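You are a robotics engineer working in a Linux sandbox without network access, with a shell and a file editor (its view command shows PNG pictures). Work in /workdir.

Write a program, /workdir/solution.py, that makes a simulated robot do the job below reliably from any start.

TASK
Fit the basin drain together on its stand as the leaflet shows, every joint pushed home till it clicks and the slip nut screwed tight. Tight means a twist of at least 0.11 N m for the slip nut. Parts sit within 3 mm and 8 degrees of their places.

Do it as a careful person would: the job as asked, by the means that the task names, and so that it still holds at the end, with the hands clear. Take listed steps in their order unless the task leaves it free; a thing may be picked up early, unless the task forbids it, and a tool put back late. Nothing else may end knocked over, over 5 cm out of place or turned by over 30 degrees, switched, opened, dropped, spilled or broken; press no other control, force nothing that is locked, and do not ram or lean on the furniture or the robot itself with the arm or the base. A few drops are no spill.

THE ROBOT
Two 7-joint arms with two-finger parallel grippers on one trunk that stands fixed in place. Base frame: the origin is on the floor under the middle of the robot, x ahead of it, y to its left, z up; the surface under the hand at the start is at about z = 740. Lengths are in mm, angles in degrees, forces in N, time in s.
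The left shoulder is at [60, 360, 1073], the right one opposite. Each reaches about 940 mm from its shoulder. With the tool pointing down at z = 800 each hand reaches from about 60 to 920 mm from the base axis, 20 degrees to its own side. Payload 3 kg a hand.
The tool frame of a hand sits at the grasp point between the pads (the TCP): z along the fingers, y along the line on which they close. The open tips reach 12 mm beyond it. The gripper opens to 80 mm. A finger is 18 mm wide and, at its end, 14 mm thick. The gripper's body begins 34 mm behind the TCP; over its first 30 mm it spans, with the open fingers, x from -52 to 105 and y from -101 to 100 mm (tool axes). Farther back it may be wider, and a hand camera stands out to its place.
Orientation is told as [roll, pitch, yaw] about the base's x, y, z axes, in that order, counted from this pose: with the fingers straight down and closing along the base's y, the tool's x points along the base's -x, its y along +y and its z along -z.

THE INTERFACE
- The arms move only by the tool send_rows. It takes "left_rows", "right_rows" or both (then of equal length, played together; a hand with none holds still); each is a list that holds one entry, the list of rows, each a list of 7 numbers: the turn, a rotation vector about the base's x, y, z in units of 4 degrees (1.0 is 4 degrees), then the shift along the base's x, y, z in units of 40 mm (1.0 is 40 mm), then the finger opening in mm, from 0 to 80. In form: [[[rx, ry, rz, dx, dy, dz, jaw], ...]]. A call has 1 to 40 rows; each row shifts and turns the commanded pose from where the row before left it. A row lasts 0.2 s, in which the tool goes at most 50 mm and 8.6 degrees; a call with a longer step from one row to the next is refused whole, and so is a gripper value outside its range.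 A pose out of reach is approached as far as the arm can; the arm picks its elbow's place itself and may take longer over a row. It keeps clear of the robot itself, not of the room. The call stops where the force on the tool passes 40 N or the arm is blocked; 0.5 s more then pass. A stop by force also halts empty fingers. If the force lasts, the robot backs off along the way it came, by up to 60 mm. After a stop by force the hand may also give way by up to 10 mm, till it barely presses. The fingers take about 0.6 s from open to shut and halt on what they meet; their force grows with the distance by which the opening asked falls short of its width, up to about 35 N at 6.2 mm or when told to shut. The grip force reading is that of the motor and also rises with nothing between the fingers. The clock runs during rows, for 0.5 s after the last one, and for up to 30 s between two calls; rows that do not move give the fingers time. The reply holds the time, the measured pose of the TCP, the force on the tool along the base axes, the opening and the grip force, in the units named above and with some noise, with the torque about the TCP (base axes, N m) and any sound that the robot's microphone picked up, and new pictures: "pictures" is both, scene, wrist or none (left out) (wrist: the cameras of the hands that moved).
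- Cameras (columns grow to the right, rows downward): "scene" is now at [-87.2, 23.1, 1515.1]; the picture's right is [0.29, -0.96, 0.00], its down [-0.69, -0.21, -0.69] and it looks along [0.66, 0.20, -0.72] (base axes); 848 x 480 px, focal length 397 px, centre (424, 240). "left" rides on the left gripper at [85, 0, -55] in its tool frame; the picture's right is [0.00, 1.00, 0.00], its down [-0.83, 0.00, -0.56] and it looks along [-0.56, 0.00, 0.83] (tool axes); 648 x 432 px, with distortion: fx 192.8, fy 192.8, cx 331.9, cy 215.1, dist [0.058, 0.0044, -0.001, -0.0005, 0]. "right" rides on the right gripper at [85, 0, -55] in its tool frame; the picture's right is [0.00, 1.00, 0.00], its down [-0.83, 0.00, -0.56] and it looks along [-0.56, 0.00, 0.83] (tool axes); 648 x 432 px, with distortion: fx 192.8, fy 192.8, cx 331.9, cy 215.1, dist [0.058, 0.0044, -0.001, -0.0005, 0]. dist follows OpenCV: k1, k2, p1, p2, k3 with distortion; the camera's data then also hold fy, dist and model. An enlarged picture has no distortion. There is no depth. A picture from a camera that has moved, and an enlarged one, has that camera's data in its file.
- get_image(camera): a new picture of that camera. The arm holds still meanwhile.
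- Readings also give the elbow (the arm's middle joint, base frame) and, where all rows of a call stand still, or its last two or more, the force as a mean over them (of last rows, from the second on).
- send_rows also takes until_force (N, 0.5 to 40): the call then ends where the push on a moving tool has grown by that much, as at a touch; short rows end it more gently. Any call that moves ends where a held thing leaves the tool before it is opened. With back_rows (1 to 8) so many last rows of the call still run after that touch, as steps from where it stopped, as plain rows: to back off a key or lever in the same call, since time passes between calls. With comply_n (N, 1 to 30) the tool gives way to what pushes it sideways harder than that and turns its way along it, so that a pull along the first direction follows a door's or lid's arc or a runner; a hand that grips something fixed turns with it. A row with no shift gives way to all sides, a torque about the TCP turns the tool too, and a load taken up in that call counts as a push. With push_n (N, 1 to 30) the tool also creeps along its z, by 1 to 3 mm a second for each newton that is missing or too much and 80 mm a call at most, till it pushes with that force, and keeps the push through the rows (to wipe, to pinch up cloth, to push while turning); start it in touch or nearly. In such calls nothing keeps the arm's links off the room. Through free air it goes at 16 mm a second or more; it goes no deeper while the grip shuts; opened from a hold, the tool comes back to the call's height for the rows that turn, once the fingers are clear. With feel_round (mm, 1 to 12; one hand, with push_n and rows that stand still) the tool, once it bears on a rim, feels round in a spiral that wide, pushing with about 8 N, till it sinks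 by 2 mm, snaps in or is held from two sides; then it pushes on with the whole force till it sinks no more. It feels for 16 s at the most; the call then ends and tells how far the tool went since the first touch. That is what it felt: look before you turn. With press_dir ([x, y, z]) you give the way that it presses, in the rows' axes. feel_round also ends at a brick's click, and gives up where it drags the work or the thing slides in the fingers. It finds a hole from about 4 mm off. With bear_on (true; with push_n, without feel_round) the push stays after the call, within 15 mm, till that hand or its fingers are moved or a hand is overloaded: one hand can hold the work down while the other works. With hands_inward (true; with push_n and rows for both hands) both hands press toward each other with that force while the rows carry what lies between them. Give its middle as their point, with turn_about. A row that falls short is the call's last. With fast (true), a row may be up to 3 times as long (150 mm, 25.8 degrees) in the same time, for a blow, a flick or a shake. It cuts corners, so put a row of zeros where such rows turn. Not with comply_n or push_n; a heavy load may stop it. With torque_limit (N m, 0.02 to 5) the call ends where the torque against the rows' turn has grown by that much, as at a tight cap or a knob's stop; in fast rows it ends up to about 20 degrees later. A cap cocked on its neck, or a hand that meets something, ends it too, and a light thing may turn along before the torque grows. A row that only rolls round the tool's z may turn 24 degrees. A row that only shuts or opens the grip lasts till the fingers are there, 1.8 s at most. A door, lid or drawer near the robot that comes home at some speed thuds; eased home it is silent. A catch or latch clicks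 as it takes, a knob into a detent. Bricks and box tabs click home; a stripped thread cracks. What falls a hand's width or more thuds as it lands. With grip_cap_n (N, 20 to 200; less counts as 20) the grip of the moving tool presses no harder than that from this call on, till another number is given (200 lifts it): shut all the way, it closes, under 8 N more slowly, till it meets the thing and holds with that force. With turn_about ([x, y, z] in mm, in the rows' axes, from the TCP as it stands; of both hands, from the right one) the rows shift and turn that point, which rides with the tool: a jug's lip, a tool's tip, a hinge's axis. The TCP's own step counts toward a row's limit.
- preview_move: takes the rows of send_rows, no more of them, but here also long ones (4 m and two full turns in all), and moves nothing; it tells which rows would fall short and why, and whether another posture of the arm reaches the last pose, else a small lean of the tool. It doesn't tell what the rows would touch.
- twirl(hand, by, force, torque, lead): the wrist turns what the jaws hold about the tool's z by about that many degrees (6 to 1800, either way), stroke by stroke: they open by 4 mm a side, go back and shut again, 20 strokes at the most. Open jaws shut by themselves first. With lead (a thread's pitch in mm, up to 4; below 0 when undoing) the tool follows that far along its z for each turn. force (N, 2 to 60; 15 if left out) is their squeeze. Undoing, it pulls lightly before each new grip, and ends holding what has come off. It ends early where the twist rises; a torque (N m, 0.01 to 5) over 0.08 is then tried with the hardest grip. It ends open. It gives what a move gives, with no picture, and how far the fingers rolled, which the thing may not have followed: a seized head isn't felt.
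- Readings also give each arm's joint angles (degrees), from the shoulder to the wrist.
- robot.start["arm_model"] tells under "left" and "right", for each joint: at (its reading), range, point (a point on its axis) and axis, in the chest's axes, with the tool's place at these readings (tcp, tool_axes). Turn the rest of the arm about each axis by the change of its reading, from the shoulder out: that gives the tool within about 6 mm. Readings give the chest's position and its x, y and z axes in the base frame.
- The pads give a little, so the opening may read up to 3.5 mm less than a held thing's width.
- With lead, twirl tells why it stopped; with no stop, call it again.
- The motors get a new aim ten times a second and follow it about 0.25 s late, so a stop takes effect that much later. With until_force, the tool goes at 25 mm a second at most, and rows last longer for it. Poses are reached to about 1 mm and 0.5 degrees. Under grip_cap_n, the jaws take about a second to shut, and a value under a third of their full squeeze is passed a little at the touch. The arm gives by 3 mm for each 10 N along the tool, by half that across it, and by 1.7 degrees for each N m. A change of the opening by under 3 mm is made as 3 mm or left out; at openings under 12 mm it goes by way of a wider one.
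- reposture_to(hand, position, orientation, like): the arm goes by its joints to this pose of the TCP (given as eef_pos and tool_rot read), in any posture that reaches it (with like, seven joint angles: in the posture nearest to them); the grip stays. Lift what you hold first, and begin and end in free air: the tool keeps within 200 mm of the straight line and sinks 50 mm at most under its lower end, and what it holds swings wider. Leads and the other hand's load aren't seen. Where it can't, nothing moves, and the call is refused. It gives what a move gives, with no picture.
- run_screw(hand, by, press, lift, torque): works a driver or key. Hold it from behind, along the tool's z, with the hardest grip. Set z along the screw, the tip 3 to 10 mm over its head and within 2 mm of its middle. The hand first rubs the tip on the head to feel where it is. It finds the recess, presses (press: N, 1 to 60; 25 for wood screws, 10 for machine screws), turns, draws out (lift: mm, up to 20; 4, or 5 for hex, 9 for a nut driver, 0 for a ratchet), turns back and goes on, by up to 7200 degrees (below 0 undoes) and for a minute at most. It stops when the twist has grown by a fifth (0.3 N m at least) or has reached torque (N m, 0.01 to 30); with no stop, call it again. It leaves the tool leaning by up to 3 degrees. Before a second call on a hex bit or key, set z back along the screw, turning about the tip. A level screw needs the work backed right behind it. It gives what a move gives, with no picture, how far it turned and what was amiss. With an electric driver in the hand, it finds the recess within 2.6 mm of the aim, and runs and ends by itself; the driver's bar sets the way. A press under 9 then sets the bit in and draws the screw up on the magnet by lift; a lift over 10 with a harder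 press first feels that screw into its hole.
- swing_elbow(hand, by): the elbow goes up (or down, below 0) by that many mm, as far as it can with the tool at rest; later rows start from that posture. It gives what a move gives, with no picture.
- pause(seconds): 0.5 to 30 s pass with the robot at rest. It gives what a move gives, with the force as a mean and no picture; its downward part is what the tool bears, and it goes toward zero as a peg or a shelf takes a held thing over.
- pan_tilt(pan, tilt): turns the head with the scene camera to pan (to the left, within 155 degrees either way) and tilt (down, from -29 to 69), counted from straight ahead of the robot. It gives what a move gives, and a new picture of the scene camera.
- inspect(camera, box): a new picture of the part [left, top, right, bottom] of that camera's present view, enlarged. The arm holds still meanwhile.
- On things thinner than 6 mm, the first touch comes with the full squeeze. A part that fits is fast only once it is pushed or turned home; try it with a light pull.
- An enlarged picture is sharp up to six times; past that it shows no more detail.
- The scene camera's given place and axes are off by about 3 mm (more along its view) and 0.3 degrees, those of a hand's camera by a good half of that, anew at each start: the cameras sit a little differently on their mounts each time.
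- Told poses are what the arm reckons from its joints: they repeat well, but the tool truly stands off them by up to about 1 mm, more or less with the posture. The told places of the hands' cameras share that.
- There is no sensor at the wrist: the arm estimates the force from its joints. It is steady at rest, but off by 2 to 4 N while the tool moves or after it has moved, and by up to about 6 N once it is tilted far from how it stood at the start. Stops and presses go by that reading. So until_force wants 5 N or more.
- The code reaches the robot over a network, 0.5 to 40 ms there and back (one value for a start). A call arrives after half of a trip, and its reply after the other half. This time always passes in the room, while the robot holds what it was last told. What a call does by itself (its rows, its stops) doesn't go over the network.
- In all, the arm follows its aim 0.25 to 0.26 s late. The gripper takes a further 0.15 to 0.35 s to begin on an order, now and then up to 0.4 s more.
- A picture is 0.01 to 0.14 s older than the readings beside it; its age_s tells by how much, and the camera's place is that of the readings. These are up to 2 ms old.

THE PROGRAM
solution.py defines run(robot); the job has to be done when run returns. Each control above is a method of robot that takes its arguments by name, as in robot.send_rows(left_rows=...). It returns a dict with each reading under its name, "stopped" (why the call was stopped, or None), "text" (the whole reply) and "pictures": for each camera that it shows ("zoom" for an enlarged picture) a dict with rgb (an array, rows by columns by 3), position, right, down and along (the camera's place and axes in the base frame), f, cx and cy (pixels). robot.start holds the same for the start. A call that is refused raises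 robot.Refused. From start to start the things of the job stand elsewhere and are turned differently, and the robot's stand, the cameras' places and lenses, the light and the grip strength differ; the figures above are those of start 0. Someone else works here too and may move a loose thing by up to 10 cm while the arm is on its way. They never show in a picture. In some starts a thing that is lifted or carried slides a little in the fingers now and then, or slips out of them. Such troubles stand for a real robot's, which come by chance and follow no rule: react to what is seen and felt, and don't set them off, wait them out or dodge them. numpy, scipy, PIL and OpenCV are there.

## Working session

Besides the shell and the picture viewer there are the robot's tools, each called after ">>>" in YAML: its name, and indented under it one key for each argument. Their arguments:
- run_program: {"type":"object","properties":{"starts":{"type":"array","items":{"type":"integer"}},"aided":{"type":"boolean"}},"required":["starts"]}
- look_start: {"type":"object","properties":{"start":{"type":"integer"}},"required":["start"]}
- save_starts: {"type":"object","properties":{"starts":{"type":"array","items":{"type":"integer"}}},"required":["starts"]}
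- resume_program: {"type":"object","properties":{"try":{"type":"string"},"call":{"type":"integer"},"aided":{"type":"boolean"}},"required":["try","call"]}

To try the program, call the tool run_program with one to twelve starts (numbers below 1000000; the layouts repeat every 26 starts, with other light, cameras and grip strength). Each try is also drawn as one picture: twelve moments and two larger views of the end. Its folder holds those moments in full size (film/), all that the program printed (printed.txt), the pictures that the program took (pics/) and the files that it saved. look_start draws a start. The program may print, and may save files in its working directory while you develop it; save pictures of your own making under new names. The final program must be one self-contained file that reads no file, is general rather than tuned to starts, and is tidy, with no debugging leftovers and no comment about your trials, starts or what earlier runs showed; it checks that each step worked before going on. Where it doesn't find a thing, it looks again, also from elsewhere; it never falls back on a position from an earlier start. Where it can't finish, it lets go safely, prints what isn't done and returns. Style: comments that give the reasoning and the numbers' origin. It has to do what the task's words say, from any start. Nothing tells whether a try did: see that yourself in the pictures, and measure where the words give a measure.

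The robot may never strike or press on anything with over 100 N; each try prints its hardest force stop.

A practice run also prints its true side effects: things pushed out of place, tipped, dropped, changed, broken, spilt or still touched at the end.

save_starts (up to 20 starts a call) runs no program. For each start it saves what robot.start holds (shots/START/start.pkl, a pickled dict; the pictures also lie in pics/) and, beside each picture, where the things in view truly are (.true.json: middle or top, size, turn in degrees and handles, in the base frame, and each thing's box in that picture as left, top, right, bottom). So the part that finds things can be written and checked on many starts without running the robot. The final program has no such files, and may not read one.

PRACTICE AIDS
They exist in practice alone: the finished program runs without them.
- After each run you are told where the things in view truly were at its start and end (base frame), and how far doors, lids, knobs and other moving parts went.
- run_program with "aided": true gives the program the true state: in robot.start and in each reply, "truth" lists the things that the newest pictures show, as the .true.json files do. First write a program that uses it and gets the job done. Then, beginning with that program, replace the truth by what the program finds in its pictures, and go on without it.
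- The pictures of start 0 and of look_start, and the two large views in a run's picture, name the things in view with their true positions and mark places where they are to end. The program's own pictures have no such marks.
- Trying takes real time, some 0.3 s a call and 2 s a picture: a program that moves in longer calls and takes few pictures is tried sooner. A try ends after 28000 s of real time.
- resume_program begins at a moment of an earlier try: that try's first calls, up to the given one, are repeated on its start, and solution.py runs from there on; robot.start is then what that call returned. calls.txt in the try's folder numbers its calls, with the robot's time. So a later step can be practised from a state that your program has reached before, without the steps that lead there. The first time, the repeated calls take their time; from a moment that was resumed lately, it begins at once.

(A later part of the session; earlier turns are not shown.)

```bash
cd /workdir/dev; cat c_vision.py; cat b_arm.py
```

```text
# ----------------------------------------------------------------------------------------- seeing

TONE_WEIGHTS = np.float32([0.5, 0.6, 0.8])  # brightness counts least at an edge, as shadows have edges too
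FAINT = 0.06  # the wood's grain changes the tones by some 0.02 a pixel, the edges of parts by 0.1 and more


def ramp(x, zero, one):
    return np.clip((x - zero) / (one - zero), 0, 1)


class View:
    """One enlarged picture, or several from one place put side by side.  screen is what of the robot hides things."""

    def __init__(self, pictures, screen=Shape()):
        first = pictures[0]
        self.screen = screen
        self.eye, self.f = np.array(first['position'], float), float(first['f'])
        self.axes = np.array([first['right'], first['down'], first['along']], float)
        spans = np.array([(np.array([[0, 0], p['rgb'].shape[1::-1]]) - [p['cx'], p['cy']]) * self.f / p['f'] for p in pictures])
        low, high = spans[:, 0].min(0), spans[:, 1].max(0)
        self.centre, self.size = -low - 0.5, np.round(high - low).astype(int)  # cx and cy count from a pixel's corner
        rgb = np.zeros((*self.size[::-1], 3), np.float32)
        for p, (corner, _) in zip(pictures, spans):
            k = self.f / p['f']
            warp = np.hstack([k * np.eye(2), (corner - low + (k - 1) / 2)[:, None]])
            tile = cv2.warpAffine(p['rgb'].astype(np.float32), warp, tuple(self.size), borderMode=cv2.BORDER_REPLICATE)
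            left = max(0, int(corner[0] - low[0]))
            rgb[:, left:] = tile[:, left:]
        # Logarithms of brightness, red over green and green over blue: shade changes only the first.
        logs = np.log(cv2.GaussianBlur(rgb, (0, 0), 0.9) + 10)
        self.tones = np.dstack([logs.mean(2), logs[..., 0] - logs[..., 1], logs[..., 1] - logs[..., 2]])
        self.colours = {}

    def colour(self, name):
        """How surely each pixel has that colour.  All is told against the bench's wood, which takes out the cast."""
        if not self.colours:
            light, red, yellow = cv2.split(cv2.GaussianBlur(self.tones, (0, 0), 1.2))
            wood = (abs(red - 0.25) < 0.18) & (abs(yellow - 0.42) < 0.2)
            wood[0, 0] = True
            red, yellow = red - np.median(red[wood]), yellow - np.median(yellow[wood])
            share = wood.astype(np.float32) + 1e-3
            light = light - cv2.blur(light * share, (301, 301)) / cv2.blur(share, (301, 301))
            grey = ramp(yellow, -0.07, -0.19)
            self.colours = {
                'grey': grey, 'white': grey * ramp(light, 0.0, 0.2),
                'black': np.maximum(grey * ramp(light, 0.3, 0.0), ramp(light, -0.9, -1.3)),
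                'chrome': ramp(yellow, -0.03, -0.14) * ramp(light, 0.4, 0.2),
                'orange': ramp(red, 0.25, 0.4) * ramp(yellow, 0.15, 0.35),
                'yellow': ramp(yellow, 0.2, 0.4) * ramp(red, 0.28, 0.15), 'blue': ramp(yellow, -0.5, -0.7),
                'green': ramp(red, -0.3, -0.5) * ramp(yellow, -0.3, -0.15)}
        return self.colours[name]

    def creases(self, p):
        """The edges, smeared by 2 mm at the point p, as the cosine and sine of twice their direction; up to 1 long."""
        blur = 2.2 / self.grain(p)
        dx, dy = (cv2.Sobel(self.tones, cv2.CV_32F, *order, scale=0.25) * TONE_WEIGHTS for order in ((1, 0), (0, 1)))
        xx, yy, xy = (dx * dx).sum(2), (dy * dy).sum(2), (dx * dy).sum(2)
        pairs = blur * cv2.GaussianBlur(np.dstack([xx - yy, 2 * xy]) / (xx + yy + FAINT ** 2)[..., None], (0, 0), blur)
        return self.blank(pairs / np.maximum(norm(pairs, axis=2, keepdims=True), 1), Shape())

    def along_creases(self, creases, P, across, steps):
        """How well an outline runs along the creases, when shifted by each of the steps."""
        u, v = unit(self.pixels(P + across) - self.pixels(P)).T
        return (self.read(creases, P + steps[:, None]) * np.stack([u * u - v * v, 2 * u * v], 1)).sum(2).mean(1)

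    def pixels(self, P):
        q = (P - self.eye) @ self.axes.T
        return self.centre + self.f * q[..., :2] / np.maximum(q[..., 2:], 1.0)

    def read(self, image, P):
        """The image at the points P (n x m x 3); zero outside it."""
        return cv2.remap(image, self.pixels(P).astype(np.float32), None, cv2.INTER_LINEAR)

    def grain(self, p):
        """The mm that one pixel spans at the point p."""
        return norm(p - self.eye) / self.f

    def blank(self, image, shape):
        """A copy of the image with zeros on the robot and on the shape's cylinders (its boxes are only backdrop)."""
        image = image.astype(np.float32)
        for hull in shape.hulls()[:len(shape.rods)] + self.screen.hulls():
            if ((hull - self.eye) @ self.axes[2]).min() > 5:
                cv2.fillConvexPoly(image, cv2.convexHull(np.round(self.pixels(hull)).astype(np.int32)), 0.0)
        return image

    def outline(self, shape, others):
        """What this view shows of the shape's outline."""
        P, across = shape.outline(self.eye)
        uv = self.pixels(P)
        seen = ((uv > 5) & (uv < self.size - 6)).all(1) & ~(others + self.screen).hides(P, self.eye)
        return P[seen], across[seen]

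    def shares(self, P):
        """What each outline point counts for: they lie 4 mm apart, but those of a rim that is seen edge on fall together."""
        uv = self.pixels(P) * self.grain(P.mean(0))
        return 1 / np.exp(-cdist(uv, uv, 'sqeuclidean') / 4.5).sum(1)

    def edges(self, P, across, blur):
        """For each outline point, how far across it the picture has an edge (within about blur mm), and how surely."""
        step = self.grain(P.mean(0))
        s = step * np.arange(-(n := int(2.5 * blur / step) + 7), n + 1)
        line = P[:, None] + s[:, None] * across[:, None]
        along = 1.5 * step * np.cross(across, unit(P - self.eye))[:, None]
        tones = sum(self.read(self.tones, line + k * along) for k in (-1, 0, 1)) / 3
        slope = norm((tones[:, 2:] - tones[:, :-2]) * TONE_WEIGHTS, axis=2)
        slope = cv2.morphologyEx(slope, cv2.MORPH_TOPHAT, np.ones((1, 9), np.uint8))  # shadows and highlights have wider edges
        before, peak, after = slope[:, :-2], slope[:, 1:-1], slope[:, 2:]
        where = s[2:-2] + step * np.clip(0.5 * (after - before) / np.maximum(2 * peak - before - after, 1e-6), -0.5, 0.5)
        weight = (peak > before) * (peak >= after) * peak ** 2 / (peak ** 2 + (FAINT / 1.5) ** 2) * np.exp(-0.5 * (where / blur) ** 2)
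        return (weight * where).sum(1) / (weight.sum(1) + 1e-9), weight.max(1)


def settle(view, shape, T, play, others, reach, axes=np.eye(3), pivot=None):
    """Moves the shape from the pose T till its outline lies on the picture's edges, which may be reach mm off.

    play: how far it may well be off T, along and about the axes.  Gives the pose and the share of
    the outline that found an edge.
    """
    pivot = T[:3, 3] if pivot is None else pivot
    stiff, x, found = 1 / np.array(play, float) ** 2, np.zeros(6), T
    fine = max(0.6, 1.1 * view.grain(pivot))
    for blur in [*np.geomspace(max(reach / 2, fine), fine, 9), fine, fine, fine]:
        P, across = view.outline(shape.at(found), others)
        if len(P) < 25:
            return T, 0.0
        (off, sure), shares = view.edges(P, across, blur), view.shares(P)
        J = np.hstack([across @ axes, np.radians(np.cross(P - pivot - axes @ x[:3], across) @ axes)])
        # Each point counts as if good to 1.5 blurs, as neighbours share their errors.
        weighted = J.T * sure * shares / (1.5 * blur) ** 2
        x += np.linalg.solve(weighted @ J + np.diag(stiff), 1.3 * weighted @ off - stiff * x)
        found = moved(turn(axes @ x[3:], 1, pivot) @ T, axes @ x[:3])
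    return found, float(np.average(sure, weights=shares))


def probes(view, face, P, across):
    """Points that lie 4 mm inside (+1) and outside (-1) the silhouette in the face's outline, and those signs."""
    pairs = np.stack([P - 4 * across, P + 4 * across])
    inside = face.hides(2 * pairs.reshape(-1, 3) - view.eye, view.eye).reshape(2, -1)
    rim = inside[0] != inside[1]
    return pairs[:, rim].reshape(-1, 3), np.where(inside[:, rim].ravel(), 1.0, -1.0)


def tint(view, part):
    """+1 where the picture has the part's colours, -1 where not.  Pipes are black with a coloured band."""
    colour = view.colour(part.colour)
    if part.colour in ('yellow', 'blue', 'green'):
        colour = np.maximum(colour, view.colour('black'))
    return 2 * colour - 1


def merit(view, part, T, others, edges):
    """How well the part at T explains the picture, up to 1: by its edges and by the colours along its silhouette.

    Up to 40 % of it may be hidden without loss.
    """
    face = part.face.at(T)
    outline = face.outline(view.eye)
    P, signs = probes(view, face, *outline)
    if not len(P):
        return 0.0
    # Colours count where nothing else shows, both inside and outside.
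    shown = view.read(view.blank(np.ones(view.size[::-1]), others), P.reshape(2, -1, 3)).min(0)
    agrees = (view.read(tint(view, part), P.reshape(2, -1, 3)) * signs.reshape(2, -1)).mean(0)
    in_sight = len(view.outline(face, others)[0]) / len(outline[0])
    return float(edges * min(in_sight / 0.6, 1) + shown @ agrees / max(shown.sum(), 0.6 * len(shown))) / 2


# A thing on the bench keeps its height and stays level, but for the errors of the camera's place.
ON_BENCH = (15, 15, 0.5, 0.2, 0.2, 15)
LEANING = (15, 15, 10, 10, 10, 15)


def confirm(view, part, T, others, reach=6.0):
    """The part's pose near T, and its merit."""
    def fit(play, reach, doubt):
        found, edges = settle(view, part.shape, T, play, others, reach, pivot=place(T, part.middle[None])[0])
        if (others.distance(place(found, part.skin)) < -5).mean() > 0.2:  # it can't be inside something else
            return found, 0.0
        return found, merit(view, part, found, others, edges) - doubt

    fits = [fit(ON_BENCH, reach, 0.0)]
    if part.holds and others.distance(place(T, part.skin)).min() < 3:  # a part that fell may lean on what it touches
        fits.append(fit(LEANING, 12.0, 0.05))
    return max(fits, key=lambda found: found[1])


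def search(view, part, others, area, expected=None):
    """Looks for the part lying any way with its middle in the area (x, y, x, y); gives its best pose and merit.

    It is favoured to lie as expected, since the tee looks much the same upside down.
    """
    grid = np.mgrid[area[0]:area[2]:5.0, area[1]:area[3]:5.0, 0:1].reshape(3, -1).T
    centre = grid.mean(0) + (BENCH_Z + 25) * EZ
    if part.holds:  # where the stand's board is, it would lie on that
        grid[:, 2] = 20 * (others.distance(grid + (BENCH_Z + 10) * EZ) < 0)
    colour, agrees = view.blank(view.colour(part.colour), others), view.blank(tint(view, part), others)
    creases = view.creases(centre)

    def favour(T):
        return 0.1 if expected is not None and norm(gap(part.nearest(T, expected), expected)[1]) < 20 else 0.0

    def rough_merits(T, steps):
        """For the part at T shifted by each of the steps; some 80 points of its outline do for that."""
        face = part.face.at(T)
        P, across = face.outline(view.eye)
        P, across = P[::1 + len(P) // 90], across[::1 + len(P) // 90]
        Q, signs = probes(view, face, P, across)
        colours = view.read(agrees, Q + steps[:, None]) @ signs / len(Q) if len(Q) else 0.0
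        return (view.along_creases(creases, P, across, steps) + colours) / 2

    patch = np.mgrid[-20:21:10.0, -20:21:10.0, 0:1].reshape(3, -1).T
    guesses = []
    for lies in part.lies(float(np.clip(900 / part.size, 4, 15))):  # no point moves by over 16 mm in a step
        if part is PARTS['leaflet']:  # it faces the robot
            lies = lies[lies[:, 0, 0] > 0.6]
        spots = grid
        if len(grid) > 500 and part.colour != 'chrome':  # only where its colour shows; but chrome mirrors the wood
            spots = grid[view.read(colour, (grid + place(lies[0], part.middle[None]))[None] + patch[:, None]).mean(0) > 0.12]
        # The outline changes slowly with the place, so one serves for a tile a quarter of the distance wide.
        tiles = np.floor(spots[:, :2] / (norm(centre - view.eye) / 4)) @ [1, 1000]
        for tile in np.unique(tiles):
            here = spots[tiles == tile]
            for T in lies:
                scores = rough_merits(moved(T, here.mean(0)), here - here.mean(0))
                guesses.append((scores.max() + favour(T), moved(T, here[scores.argmax()])))
    guesses.sort(key=lambda guess: -guess[0])
    likely = [T for score, T in guesses[:10] if score > 0.6 * guesses[0][0] > 0] + ([] if expected is None else [expected])
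    if part.face is FLANGE:
        likely = [board_heading(view, part, T, others) for T in likely]
    return max((confirm(view, part, T, others) for T in likely), key=lambda found: found[1] + favour(found[0]), default=(None, 0.0))


def board_heading(view, stand, T, others):
    """The stand at T, turned about its flange till the board's edges fit.  The board has the bench's colour."""
    T = settle(view, stand.face, T, ON_BENCH, others, 6.0)[0]

    def support(turned):
        P, across = view.outline(stand.shape.at(turned), others)
        return view.edges(P, across, 2.5)[1].sum() if len(P) else 0.0

    return max((T @ turn(EZ, a) for a in np.arange(0, 360, 1.5)), key=support)


def wall_line(view, others):
    """The y of the studs on the left, which begin 20 mm beyond the bench's edge; no grain runs that way."""
    def support(y):
        P = np.array([[x, y, BENCH_Z] for x in np.arange(600, 1050, 5.0)])
        return view.edges(P, np.tile(EY, (len(P), 1)), 2.5)[1][~others.hides(P, view.eye)].sum()

    return max(np.arange(560, 950, 2.0), key=support) + 20


# ------------------------------------------------------------------------------------------- arms

HAND_CAMERA, PADS = np.array([85.0, 0, -55]), 4 * EZ  # in the tool frame: the camera, and the middle between the pads


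def hand_balls(opening):
    """The hand as balls (x, y, z, radius) in the tool frame.

    The sizes come from pictures of one hand taken by the other.  The radii include the room wanted:
    about 1.5 mm at the fingers and 4 mm elsewhere.
    """
    w = opening / 2
    pads = [(x, s * (w + y), z, r) for s in (-1, 1)
            for x, y, z, r in [(x, 7.5, z, 8.0) for x in (-3, 3) for z in (0, 7)] + [(-7, 7.5, 11, 3.5), (7, 7.5, 11, 3.5)]]
    pads += [(x, s * (w + 1.5), 12.5, 1.5) for s in (-1, 1) for x in (-6, 0, 6)]  # their sharp inner edges
    links = [(x, s * (w + y), z, 9.0) for s in (-1, 1) for x in (-3, 3) for y, z in ((14, -11), (20, -20), (20, -30))]
    palm = [(x, y, -40, 10.0) for x in (-12, 0, 12) for y in np.linspace(-96, 96, 17)]
    body = [(0, y, z, 25.0) for y in np.linspace(-84, 84, 7) for z in (-62, -92)]
    camera = [(92, 0, -66, 26.0), (68, 0, -78, 13.0), (46, 0, -86, 13.0)]
    back = [(-41, y, z, 15.0) for y in (-5, 5) for z in (-54, -71)]
    wrist = [(0, 0, z, 52.0) for z in range(-140, -280, -32)] + [(0, y, -132, 32.0) for y in (-64, 64)]
    return np.array(pads + links + palm + body + camera + back + wrist, float)


def hand_shape(opening):
    """What of the hand stands in its camera's way, in the tool frame."""
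    w = opening / 2
    shape = Shape().box([-19, -103, -60], [19, 103, -32.5])
    for s in (-1, 1):
        shape.box([-10.5, min(s * w, s * (w + 16.5)), -6.5], [10.5, max(s * w, s * (w + 16.5)), 14.5])
        shape.box([-12, min(s * (w + 7), s * (w + 28)), -34], [12, max(s * (w + 7), s * (w + 28)), -5])
    return shape


class Arm:
    """The kinematics of one arm, from robot.start['arm_model'].  Everything works on many postures at once."""

    def __init__(self, model, chest):
        self.zero = np.radians(model['at'])
        self.limits = np.array(model['range'], float)
        self.limits += [5, -5]
        self.limits[3, 0] = 36  # the elbow is stretched at 27 degrees, and the arm feels little there
        self.axes = unit(np.array(model['axis'], float)) @ chest[:3, :3].T
        self.points = place(chest, np.array(model['point'], float))
        self.tool = chest @ pose(Rotation.from_matrix(np.array(model['tool_axes']).T).as_matrix(), model['tcp'])
        self.skew = np.array([np.cross(a, -np.eye(3)) for a in self.axes])
        self.whim = np.zeros((3, 3))  # a cost on the tool's axes, changed so as not to fail the same way again

    def chain(self, Q):
        """The tool's poses, and each joint's axis and a point on it."""
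        n = len(Q)
        R, t = np.tile(np.eye(3), (n, 1, 1)), np.zeros((n, 3))
        axes, points = np.empty((n, 7, 3)), np.empty((n, 7, 3))
        for i, a in enumerate((np.radians(Q) - self.zero).T[:, :, None, None]):
            axes[:, i], points[:, i] = R @ self.axes[i], R @ self.points[i] + t
            R = R @ (np.eye(3) + np.sin(a) * self.skew[i] + (1 - np.cos(a)) * (self.skew[i] @ self.skew[i]))
            t = points[:, i] - R @ self.points[i]
        T = np.tile(np.eye(4), (n, 1, 1))
        T[:, :3, :3], T[:, :3, 3] = R, t
        return T @ self.tool, axes, points

    def strain(self, Q):
        """How awkward postures are (near a joint's end, elbow swung out or stretched), and the slope of that."""
        low = np.maximum(self.limits[:, 0] + 25 - Q, 0) / 25
        high = np.maximum(Q - self.limits[:, 1] + 25, 0) / 25
        weight = np.array([0, 0, 1 / 60, 0, 1 / 200, 0, 0]) ** 2
        return (low ** 2 + high ** 2 + weight * Q ** 2).sum(1), 2 * (high - low) / 25 + 2 * weight * Q

    def solve(self, goals, near=None):
        """Elbow-up postures for the tool poses goals, and which of them truly get there.

        With near, the postures that follow on from those; else the least strained ones.
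        """
        if near is None:
            Q = np.tile([0.0, 20, 0, 110, 0, 60, 0], (len(goals), 1))
            wrist = goals[:, :3, 3] - 200 * goals[:, :3, 2] - self.points[0]
            facing = heading(self.chain(Q[:1])[0][0, :3, 3] - self.points[0])
            Q[:, 0] = (np.degrees(np.arctan2(wrist[:, 1], wrist[:, 0])) - facing) * self.axes[0, 2]
            T, axes, _ = self.chain(Q)
            M = np.swapaxes(T[:, :3, :3], 1, 2) @ goals[:, :3, :3]
            roll = np.degrees(np.arctan2(M[:, 1, 0] - M[:, 0, 1], M[:, 0, 0] + M[:, 1, 1]))
            Q[:, 6] = roll * np.sign((axes[:, 6] * T[:, :3, 2]).sum(1))
        else:
            Q = np.broadcast_to(near, (len(goals), 7)).astype(float)
        rounds = 36 if near is None else 14
        for i in range(rounds + 1):
            T, axes, points = self.chain(Q)
            miss = np.hstack([(goals[:, :3, 3] - T[:, :3, 3]) / 250,
                              Rotation.from_matrix(goals[:, :3, :3] @ np.swapaxes(T[:, :3, :3], 1, 2)).as_rotvec()])
            if i == rounds:
                return Q, (norm(miss[:, :3], axis=1) < 1.0 / 250) & (norm(miss[:, 3:], axis=1) < 0.006)
            J = np.concatenate([np.cross(axes, T[:, None, :3, 3] - points) / 250, axes], 2)
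            ease = np.zeros_like(Q)
            if near is None and 6 < i < rounds - 5:  # the spare freedom goes to easing the strain
                ease = np.radians(np.clip(-250 * self.strain(Q)[1], -8, 8))
            for _ in range(2):  # the second time without the joints that would run into their ends
                rest = miss - (J * ease[:, :, None]).sum(1)
                step = np.degrees(ease + (J @ np.linalg.solve(np.swapaxes(J, 1, 2) @ J + 2e-3 * np.eye(6), rest[..., None]))[..., 0])
                free = ~((Q <= self.limits[:, 0]) & (step < 0) | (Q >= self.limits[:, 1]) & (step > 0))
                if free.all():
                    break
                J, ease = J * free[:, :, None], ease * free
            Q = Q + step / np.maximum(np.abs(step).max(1, keepdims=True) / 25, 1)
            if near is None and i <= 6:  # the last joint may go round either way
                middle = self.limits[6].mean()
                Q[:, 6] = (Q[:, 6] - middle + 180) % 360 - 180 + middle
                Q[:, :6] = np.clip(Q[:, :6], *self.limits[:6].T)
            else:
                Q = np.clip(Q, *self.limits.T)

    def balls(self, Q):
        """The tool's poses, and the upper arm, forearm and wrist as balls (with 10 mm of room)."""
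        T, axes, p = self.chain(Q)
        shoulder, elbow, wrist = p[:, 1], p[:, 3], p[:, 5]
        forearm = wrist + axes[:, 4] * np.sign(((elbow - wrist) * axes[:, 4]).sum(1, keepdims=True)) * 384
        spots = [((shoulder + p[:, 2]) / 2, 80), (p[:, 2], 80), (elbow + 45 * axes[:, 3], 85), (elbow - 45 * axes[:, 3], 85)]
        spots += [(forearm + (wrist - forearm) * s, 72) for s in (0.0, 0.2, 0.4)]
        spots += [(forearm + (wrist - forearm) * s + side * out * axes[:, 5], 62)
                  for s, out in ((0.6, 45), (0.8, 70), (1.0, 75)) for side in (-1, 1)]
        spots += [(wrist, 66)]
        return T, np.stack([np.hstack([c, np.full((len(Q), 1), r)]) for c, r in spots], 1)
```

```bash
cd /workdir/dev; cat d_plan.py
```

```text
# --------------------------------------------------------------------------------------- planning

class Joint:
    """A part's seat in the stand's frame, the way it goes there, onto what, and how far it is from first touch to home."""

    def __init__(self, seat, way, onto, depth=SOCKET, clicks=True):
        self.seat, self.way, self.onto, self.depth, self.clicks, self.level = seat, way, onto, depth, clicks, way[2] == 0

    def mouth(self, part):
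        """The point of the joint's axis at which the part's leading end first touches."""
        return self.seat[:3, 3] + self.way * ((part.skin @ self.seat[:3, :3].T @ self.way).max() - self.depth)


# In the leaflet's order.  Each seat follows from the one before, the parts' lengths and the depth of a socket.
JOINTS = {
    'medium pipe': Joint(shift([0, 0, 67]), -EZ, 'stand'),
    'tee': Joint(shift([0, 0, 142]), -EZ, 'medium pipe'),
    'long pipe': Joint(shift([94, 0, 149.2]) @ turn(EY, 90), -EX, 'tee'),
    'trap': Joint(shift([126, 0, 149.2]), -EX, 'long pipe'),
    'adapter': Joint(shift([243, 0, 109.1]), -EZ, 'trap'),
    'tailpiece': Joint(shift([243, 0, 170]), -EZ, 'adapter', 40, clicks=False),
    'slip nut': Joint(shift([243, 0, 190]), -EZ, 'tailpiece', 22, clicks=False),  # from there it falls onto the thread
    'short pipe': Joint(shift([0, 0, 208]), -EZ, 'tee'),
    'cap': Joint(shift([0, 0, 221]), -EZ, 'short pipe', 16),
}
NUT_LOOSE = shift([243, 0, 150])  # where the nut comes to rest on the thread
NUT_PITCH, NUT_TRAVEL = 2.2, 6.5  # it seats after three turns
NUT_AHEAD, NUT_OPEN = 4.0, 64.0   # the pads' middle lies that far beyond the TCP; the opening clears the ribs by 4.5 mm
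ASTRIDE = 22.0    # with that opening the fingertips sit astride a part that lies, and on the rim of one that stands
STAND_OFF = 22.0  # between two parts while the hand looks at their joint
HOVER = 85.0      # the hand looks at a part from this far back: there its camera's axis meets the fingers'
LEAN = 100.0      # how far from straight down the fingers may point
SECOND_GRASP = 2.5  # what putting a part down in between costs; 1 is about a joint at the end of its range
SLACK = 2.5       # what a plan may be off when its part has been measured again
BACK_OFF = 50.0   # then the fingers are clear of what they let go


def backed(T, by):
    return T @ shift(-by * EZ)


def open_for(width):
    return min(80.0, width + 20.0)


def balls_at(T, balls):
    return np.concatenate([place(T, balls[:, :3]), np.broadcast_to(balls[:, 3:], (len(T), len(balls), 1))], 2)


class Balls:
    """An arm in one posture, as a thing in the other's way."""

    def __init__(self, balls):
        self.middles, self.radii = balls[:, :3], balls[:, 3]

    def skin(self):
        return np.vstack([self.middles - self.radii[:, None], self.middles + self.radii[:, None]])

    def distance(self, P):
        return (cdist(P, self.middles) - self.radii).min(1)


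class Room:
    """What an arm must keep clear of: things (Shape or Balls), the wall on the left, and the bench.

    slack: how much of the room wanted may be given up.
    """

    def __init__(self, things, wall=np.inf, slack=0.0, floor=BENCH_Z):
        self.wall, self.slack, self.floor = wall, slack, floor - slack
        self.things = [(thing, skin.min(0), skin.max(0)) for thing in things for skin in [thing.skin()]]

    def clearance(self, balls):
        """For n sets of balls (n x m x 4), the room that each has; what is over 30 mm is not told apart."""
        P, r = balls[..., :3].reshape(-1, 3), balls[..., 3].ravel()
        room = np.minimum(self.wall - P[:, 1] - r, 30)
        lowest, highest = np.ascontiguousarray(P.T - r - 30), np.ascontiguousarray(P.T + r + 30)
        for thing, low, high in self.things:
            near = np.flatnonzero((lowest < high[:, None]).all(0) & (highest > low[:, None]).all(0))
            room[near] = np.minimum(room[near], thing.distance(P[near]) - r[near])
        room = np.minimum(room + self.slack, 5 * (P[:, 2] - r - self.floor))  # the bench's height is surer than the rest
        return room.reshape(balls.shape[:2]).min(1)

    def around(self, T, balls):
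        """The room that the balls have when carried to each of the poses T; in batches, to spare the memory."""
        return np.concatenate([self.clearance(balls_at(some, balls)) for some in np.array_split(T, 1 + len(T) // 100)])


class Grasps:
    """All ways to hold a part, as the tool's poses in its frame, and the widths.

    Grasps of one kind differ only by a spin or a reversal that leaves the part looking the same.
    """

    def __init__(self, part):
        # The pads' middle is 4 mm beyond the TCP.  The trap has only one hold, and lies far out: it needs more choice.
        step, backs = (7.5, (4, 9)) if part is PARTS['trap'] else (15, (3,))
        steps = np.arange(0, 360, step)
        poses, widths, touches, alone = [], [], [], Room([part.shape], floor=-np.inf)
        for point, axis, width in part.holds:
            y = square_to(axis)[0]
            first = pose(np.column_stack([np.cross(y, axis), y, axis]), point)
            tools = np.array([first @ turn(EZ, a) for a in steps])[:, None] @ np.array([turn(EY, a) for a in steps])
            tools = np.array([backed(tools, back) for back in backs]).reshape(-1, 4, 4)
            for back, opening in ((0, width + 2), (0, open_for(width)), (20, open_for(width)), (40, open_for(width))):
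                tools = tools[alone.around(backed(tools, back), hand_balls(opening)) > 0]
            poses.append(tools)
            widths += [width] * len(tools)
            line = point + np.outer(np.arange(-15.5, 16), axis)
            line = place(inv(tools), line[part.shape.distance(line + (width / 2 - 1) * y) < 0])
            touches.append((np.abs(line[..., ::2] - [0, 4]) < 9).all(2).sum(1))
        self.poses, self.widths = np.concatenate(poses), np.array(widths)
        self.risks = 1.5 * ramp(np.concatenate(touches), 13, 8)  # a pad that touches along less than 13 mm may lose the part
        sight = unit(part.middle - place(self.poses, HAND_CAMERA[None])[:, 0])
        self.risks += 1.5 * ramp(np.degrees(np.arccos(np.abs(sight[:, 2]))), 33, 20)  # seen end on, it hardly shows how it leans
        self.kinds = np.arange(len(self.poses))
        self.alike = np.eye(4)[None]
        if part.is_round:
            traits = self.poses[:, 2] * (np.sign(self.poses[:, 2, 3:]) if part.reversible else 1)
            self.kinds = np.unique(np.round(traits, 2) + 0.0, axis=0, return_inverse=True)[1].ravel()
            self.alike = np.array([turn(EZ, a) @ end for a in steps for end in [UPRIGHT, UPSIDE_DOWN][:1 + part.reversible]])

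    def by_kind(self, costs):
        """The least cost of each kind, along the last axis."""
        best = np.full((self.kinds.max() + 1, *costs.shape[:-1]), np.inf)
        np.minimum.at(best, self.kinds, costs.T)
        return best.T

    def over_bench(self, T):
        """Which grasps the bench itself allows on the part at T."""
        tools = T @ self.poses
        return (Room([]).around(tools, hand_balls(open_for(self.widths.min()))) > 0) & (-tools[:, 2, 2] > np.cos(np.radians(LEAN)))


@functools.cache
def grasps_of(name):
    return Grasps(PARTS[name])


@functools.cache
def load_balls(part):
    """Points on the part, some 10 mm apart at the least."""
    skin = part.skin[np.unique(np.round(part.skin / 14), axis=0, return_index=True)[1]]
    return np.hstack([skin, np.zeros((len(skin), 1))])


def rate(arm, room, stations):
    """The cost of n ways of doing a thing (inf: can't be done), and the arm's posture at the first station of each.

    stations: the tool's poses (n x 4 x 4) and its balls, for each place that the hand goes through
    in straight moves.
    """
    down = -stations[0][0][:, 2, 2]
    costs, postures = np.full(len(down), np.inf), np.zeros((len(down), 7))
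    live = np.flatnonzero(down > np.cos(np.radians(LEAN)))
    gaps = np.full(len(down), 30.0)
    for tools, balls in stations[::-1]:
        if len(live):
            gaps[live] = np.minimum(gaps[live], room.around(tools[live], balls))
            live = live[gaps[live] > 0]
    strain, Q = np.zeros(len(down)), None
    for tools, _ in stations:
        if not len(live):
            return costs, postures
        first = Q is None
        Q, reached = arm.solve(tools[live], Q)
        if first:
            postures[live] = Q
        gaps[live] = np.minimum(gaps[live], room.clearance(arm.balls(Q)[1]))
        strain[live] = np.maximum(strain[live], arm.strain(Q)[0])
        good = reached & (gaps[live] > 0)
        live, Q = live[good], Q[good]
    whims = (stations[0][0][:, :3, :3] * arm.whim).sum((1, 2))
    costs[live] = (strain + 1.5 * np.exp(-gaps.clip(0) / 5) + 0.6 * (1 - down) + whims)[live]
    return costs, postures


def pick_stations(tools, width):
    """Looking, coming in, and lifted; putting a part down is the same backwards."""
    wide = hand_balls(open_for(width))
    return [(backed(tools, HOVER), wide), (backed(tools, HOVER / 2), wide), (tools, wide), (moved(tools, 40 * EZ), hand_balls(width))]


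def fit_stations(tools, width, way, depth):
    """Looking at the joint, half way, home, let go and backed off.

    To push with 30 N the arm has to aim 12 mm beyond home, as it gives, and so does the arm that holds the stand.
    """
    shut, loose = hand_balls(width - 1), hand_balls(width + 14)
    far = -(depth + STAND_OFF) * way
    return [(moved(tools, far), shut), (moved(tools, far / 2), shut), (tools, shut), (moved(tools, 12 * way), shut[-3:]),
            (tools, loose), (backed(tools, BACK_OFF / 2), loose), (backed(tools, BACK_OFF), loose)]


def rate_grasps(arm, room, grasps, places, stations, tried=True):
    """rate() for the grasps of a part (columns) at each of some places (rows)."""
    costs, postures = np.full((len(places), len(grasps.poses)), np.inf), np.zeros((len(places), len(grasps.poses), 7))
    for width in np.unique(grasps.widths):
        these = (grasps.widths == width) & tried
        tools = places[:, None] @ grasps.poses[these]
        found = rate(arm, room, stations(tools.reshape(-1, 4, 4), width))
        costs[:, these], postures[:, these] = found[0].reshape(tools.shape[:2]), found[1].reshape(*tools.shape[:2], 7)
    return costs + grasps.risks, postures


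def spare_places(room, part, front):
    """For each of the part's rests, poses to put it down in: at the clearest spot of each strip of the bench."""
    spots = []
    for y in np.arange(-220, room.wall - 200, 150):
        grid = np.mgrid[front + part.size:800:15, y:y + 150:15, 0:1].reshape(3, -1).T
        free = np.min([shape.distance(grid + (BENCH_Z + 20) * EZ) for shape, _, _ in room.things], axis=0)
        spots.append(grid[(np.minimum(free, part.size + 80) - 0.12 * grid[:, 0]).argmax()])  # near is better than far
    for lies in part.lies(30):
        places = np.array([moved(lie, spot) for spot in spots for lie in lies])
        yield places[room.around(moved(places, 8 * EZ), load_balls(part)) > 15]


def via_bench(arms, rooms, name, front, before, after):
    """Ways to put the part down and take it anew: the places, and for each hand the cost by place and kind of grasp.

    before, after: for each hand and kind of grasp, the cost up to the put-down, and from the new pick on.
    """
    part, grasps = PARTS[name], grasps_of(name)

    def at_places(hand, places, flat, elsewhere):
        """For some 30 of the kinds, spread over the cheaper ones: what they cost at each place, and elsewhere."""
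        kinds = np.unique(grasps.kinds[flat & np.isfinite(elsewhere[grasps.kinds])])
        kinds = kinds[np.argsort(elsewhere[kinds])][:90]
        tried = flat & np.isin(grasps.kinds, kinds[::1 + len(kinds) // 35])
        return grasps.by_kind(rate_grasps(arms[hand], rooms[hand], grasps, places, pick_stations, tried)[0]) + elsewhere

    found, costs = [], {hand: [] for hand in arms}
    for rest, places in zip(part.rests, spare_places(rooms['left'], part, front)):
        flat = grasps.over_bench(rest)
        if any(np.isfinite(before[hand][grasps.kinds[flat]]).any() for hand in arms):
            onward = np.min([at_places(hand, places, flat, after[hand]).min(1) for hand in arms], axis=0)
            onward += SECOND_GRASP + (part.is_round and abs(rest[2, 2]) < 0.9)  # on its side it may roll
            found.append(places[np.isfinite(onward)])
            for hand in arms:
                costs[hand].append(at_places(hand, found[-1], flat, before[hand]) + onward[np.isfinite(onward), None])
    nowhere = np.full((1, grasps.kinds.max() + 1), np.inf)
    return np.concatenate(found + [UPRIGHT[None]]), {hand: np.vstack(costs[hand] + [nowhere]) for hand in arms}


def plan_pick(arms, rooms, name, T, fit_costs, front):
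    """Chooses how to take the part that lies at T: (hand, grasp, posture at the hover, poses to put it down in).

    fit_costs tells for each hand what it costs to fit the part in each kind of grasp.  Where no
    grasp serves both for taking and for fitting, the part is put down another way in between.
    """
    grasps = grasps_of(name)
    picks, postures = {}, {}
    for hand, arm in arms.items():
        (picks[hand],), (postures[hand],) = rate_grasps(arm, rooms[hand], grasps, T[None], pick_stations)
    takes = {hand: grasps.by_kind(picks[hand]) for hand in arms}

    def by_way_of_bench(after):
        places, costs = via_bench(arms, rooms, name, front, takes, after)
        return [(table.min(), hand, kind, places[np.argsort(table[:, kind])[:min(6, np.isfinite(table[:, kind]).sum())]])
                for hand, table in costs.items() for kind in [table.min(0).argmin()]]

    plans = [(costs.min(), hand, costs.argmin(), None) for hand in arms for costs in [takes[hand] + fit_costs[hand]]]
    if min(plan[0] for plan in plans) > SECOND_GRASP:
        plans += by_way_of_bench(fit_costs)
    if min(plan[0] for plan in plans) == np.inf:  # twice, then: the first time just to bring other grasps within reach
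        anyhow = grasps.by_kind(np.where(grasps.over_bench(T), 0, np.inf))
        later = via_bench(arms, rooms, name, front, dict.fromkeys(arms, anyhow), fit_costs)[1]
        plans += by_way_of_bench({hand: later[hand].min(0) for hand in arms})
    cost, hand, kind, places = min(plans, key=lambda plan: plan[0])
    index = np.where(grasps.kinds == kind, picks[hand], np.inf).argmin()
    return None if np.isinf(cost) else (hand, index, postures[hand][index], places)


def plan_strokes(arms, rooms, centre):
    """Chooses how to turn the nut about the point centre: (hand, first pose of the tool, arc, posture at the hover).

    The tailpiece stands 65 mm proud of the nut, and the gripper's body begins 34 mm behind the
    pads.  So the hand can't come from above and roll: it comes from the side and swings round.
    """
    tools = np.array([shift(centre) @ turn(EZ, a) @ pose(TOOL_DOWN) @ turn(EY, lean) @ shift(-NUT_AHEAD * EZ)
                      for lean in (-82, -74, -66, 66, 74, 82) for a in np.arange(0, 360, 7.5)])
    balls, plans = hand_balls(NUT_OPEN), []
    for hand, arm in arms.items():
        for arc in (90, 75, 60, 45, 30):
            swung = [turn(EZ, -a, centre) @ tools for a in range(0, arc + 1, 15)]
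            path = [backed(tools, HOVER), backed(tools, HOVER / 2), *swung, *(moved(T, -NUT_TRAVEL * EZ) for T in swung[::-1])]
            costs, postures = rate(arm, rooms[hand], [(T, balls) for T in path])
            plans.append((costs.min() + 120 / arc, hand, tools[costs.argmin()], arc, postures[costs.argmin()]))
    cost, *plan = min(plans, key=lambda plan: plan[0])
    return None if np.isinf(cost) else plan


def plan_drag(arms, rooms, name, T, fit_costs, front):
    """Chooses how to draw the part at T to where it can be taken, with the fingertips pressing on it.

    Gives (hand, the tool's pose in the part's frame, the pull, posture at the hover).
    """
    part, grasps, balls = PARTS[name], grasps_of(name), hand_balls(ASTRIDE)
    middle = place(T, part.middle[None])[0]
    tools = np.array([shift(middle) @ turn(EZ, a) @ pose(TOOL_DOWN) @ turn(EY, lean) @ shift(-13 * EZ)
                      for a in range(0, 360, 15) for lean in (-30, -15, 0, 15, 30)])
    alone = Room([part.shape.at(T)], floor=-np.inf)
    heights = np.array([alone.around(moved(tools, height * EZ), balls) > 0 for height in range(70)]).argmax(0)
    tools = moved(tools, np.outer(heights, EZ))

    def worth(end):
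        """What taking the part costs there; where that can't be done yet, nearer is better."""
        takes = {hand: grasps.by_kind(rate_grasps(arms[hand], rooms[hand], grasps, end[None], pick_stations)[0][0]) for hand in arms}
        return min(end[0, 3] / 30, *((takes[hand] + np.minimum(fit_costs[hand], 2 * SECOND_GRASP)).min() for hand in arms))

    plans = [(np.inf,)]
    for way in (turn(EZ, angle)[:3, 0] for angle in range(0, 360, 30)):
        for by in (35, 70, 105):
            pull = by * way
            swept = np.array([moved(T, pull - back * way + 8 * EZ) for back in (0, 17)])
            if rooms['left'].around(swept, load_balls(part)).min() < 4 or middle[0] + pull[0] < front + part.size / 2:
                break
            path = [(poses, balls) for poses in (backed(tools, HOVER), tools, moved(tools, pull / 2), moved(tools, pull))]
            then = functools.cache(lambda: worth(moved(T, pull)) + by / 100)
            for hand, arm in arms.items():
                costs, postures = rate(arm, rooms[hand], path)
                best = (costs + heights / 3).argmin()  # the lower the tips sit, the better they hold
                if np.isfinite(costs[best]):
                    plans.append((costs[best] + heights[best] / 3 + then(), hand, inv(T) @ tools[best], pull, postures[best]))
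    cost, *plan = min(plans, key=lambda plan: plan[0])
    return None if np.isinf(cost) else plan


def find_route(arm, room, start, goal, balls):
    """Postures that lead from start to goal by straight moves of the joints, or None.  balls: the hand and its load."""
    def sweep(Q):
        tools, links = arm.balls(Q)
        return tools[:, :3, 3], np.minimum(room.clearance(links), room.around(tools, balls))

    ends, spare = sweep(np.array([start, goal]))

    def is_free(a, b):
        spots, gaps = sweep(np.linspace(a, b, 3 + int(np.abs(b - a).max() / 1.5)))
        # The room wanted, but near either end only what is there.
        return (gaps >= np.minimum((spare - 2 + wanted / 120 * cdist(spots, ends)).min(1), wanted)).all()

    def ways_out(q):
        """Postures that the arm gets to freely from q, each with a cost; straight up is cheapest."""
        T = arm.chain(q[None])[0][0]
        out = (T[:3, 3] - arm.points[0]) * [1, 1, 0]
        up = EZ - 0.3 * ramp(norm(out), 600, 720) * unit(out)  # a hand that is far out also has to come nearer
        steps = [by * up for by in (50, 110, 200)]
        steps += [by * way + height * up for way in (-T[:3, 2], -EX, EX, -EY, EY) for by, height in ((70, 70), (160, 30))]
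        postures = arm.solve(np.array([moved(T, step) for step in steps]), q)[0]
        return [(0, q)] + [(step[2] + 3 * norm(step[:2]), p) for step, p in zip(steps, postures) if is_free(q, p)]

    scatter = np.random.default_rng(0)
    for wanted in (18, 8):
        if is_free(start, goal):
            return [goal]
        lasts = ways_out(goal)
        pairs = sorted(((h + k, a, b) for h, a in ways_out(start) for k, b in lasts), key=lambda pair: pair[0])
        for _, a, b in pairs:
            if is_free(a, b):
                return [a, b, goal]
        for _ in range(150):
            _, a, b = pairs[scatter.integers(len(pairs))]
            detour = np.clip((a + b) / 2 + scatter.normal(0, 20, 7) - 15 * np.eye(7)[1], *arm.limits.T)  # the shoulder raised
            if is_free(a, detour) and is_free(detour, b):
                return [a, detour, b, goal]
    return None
```

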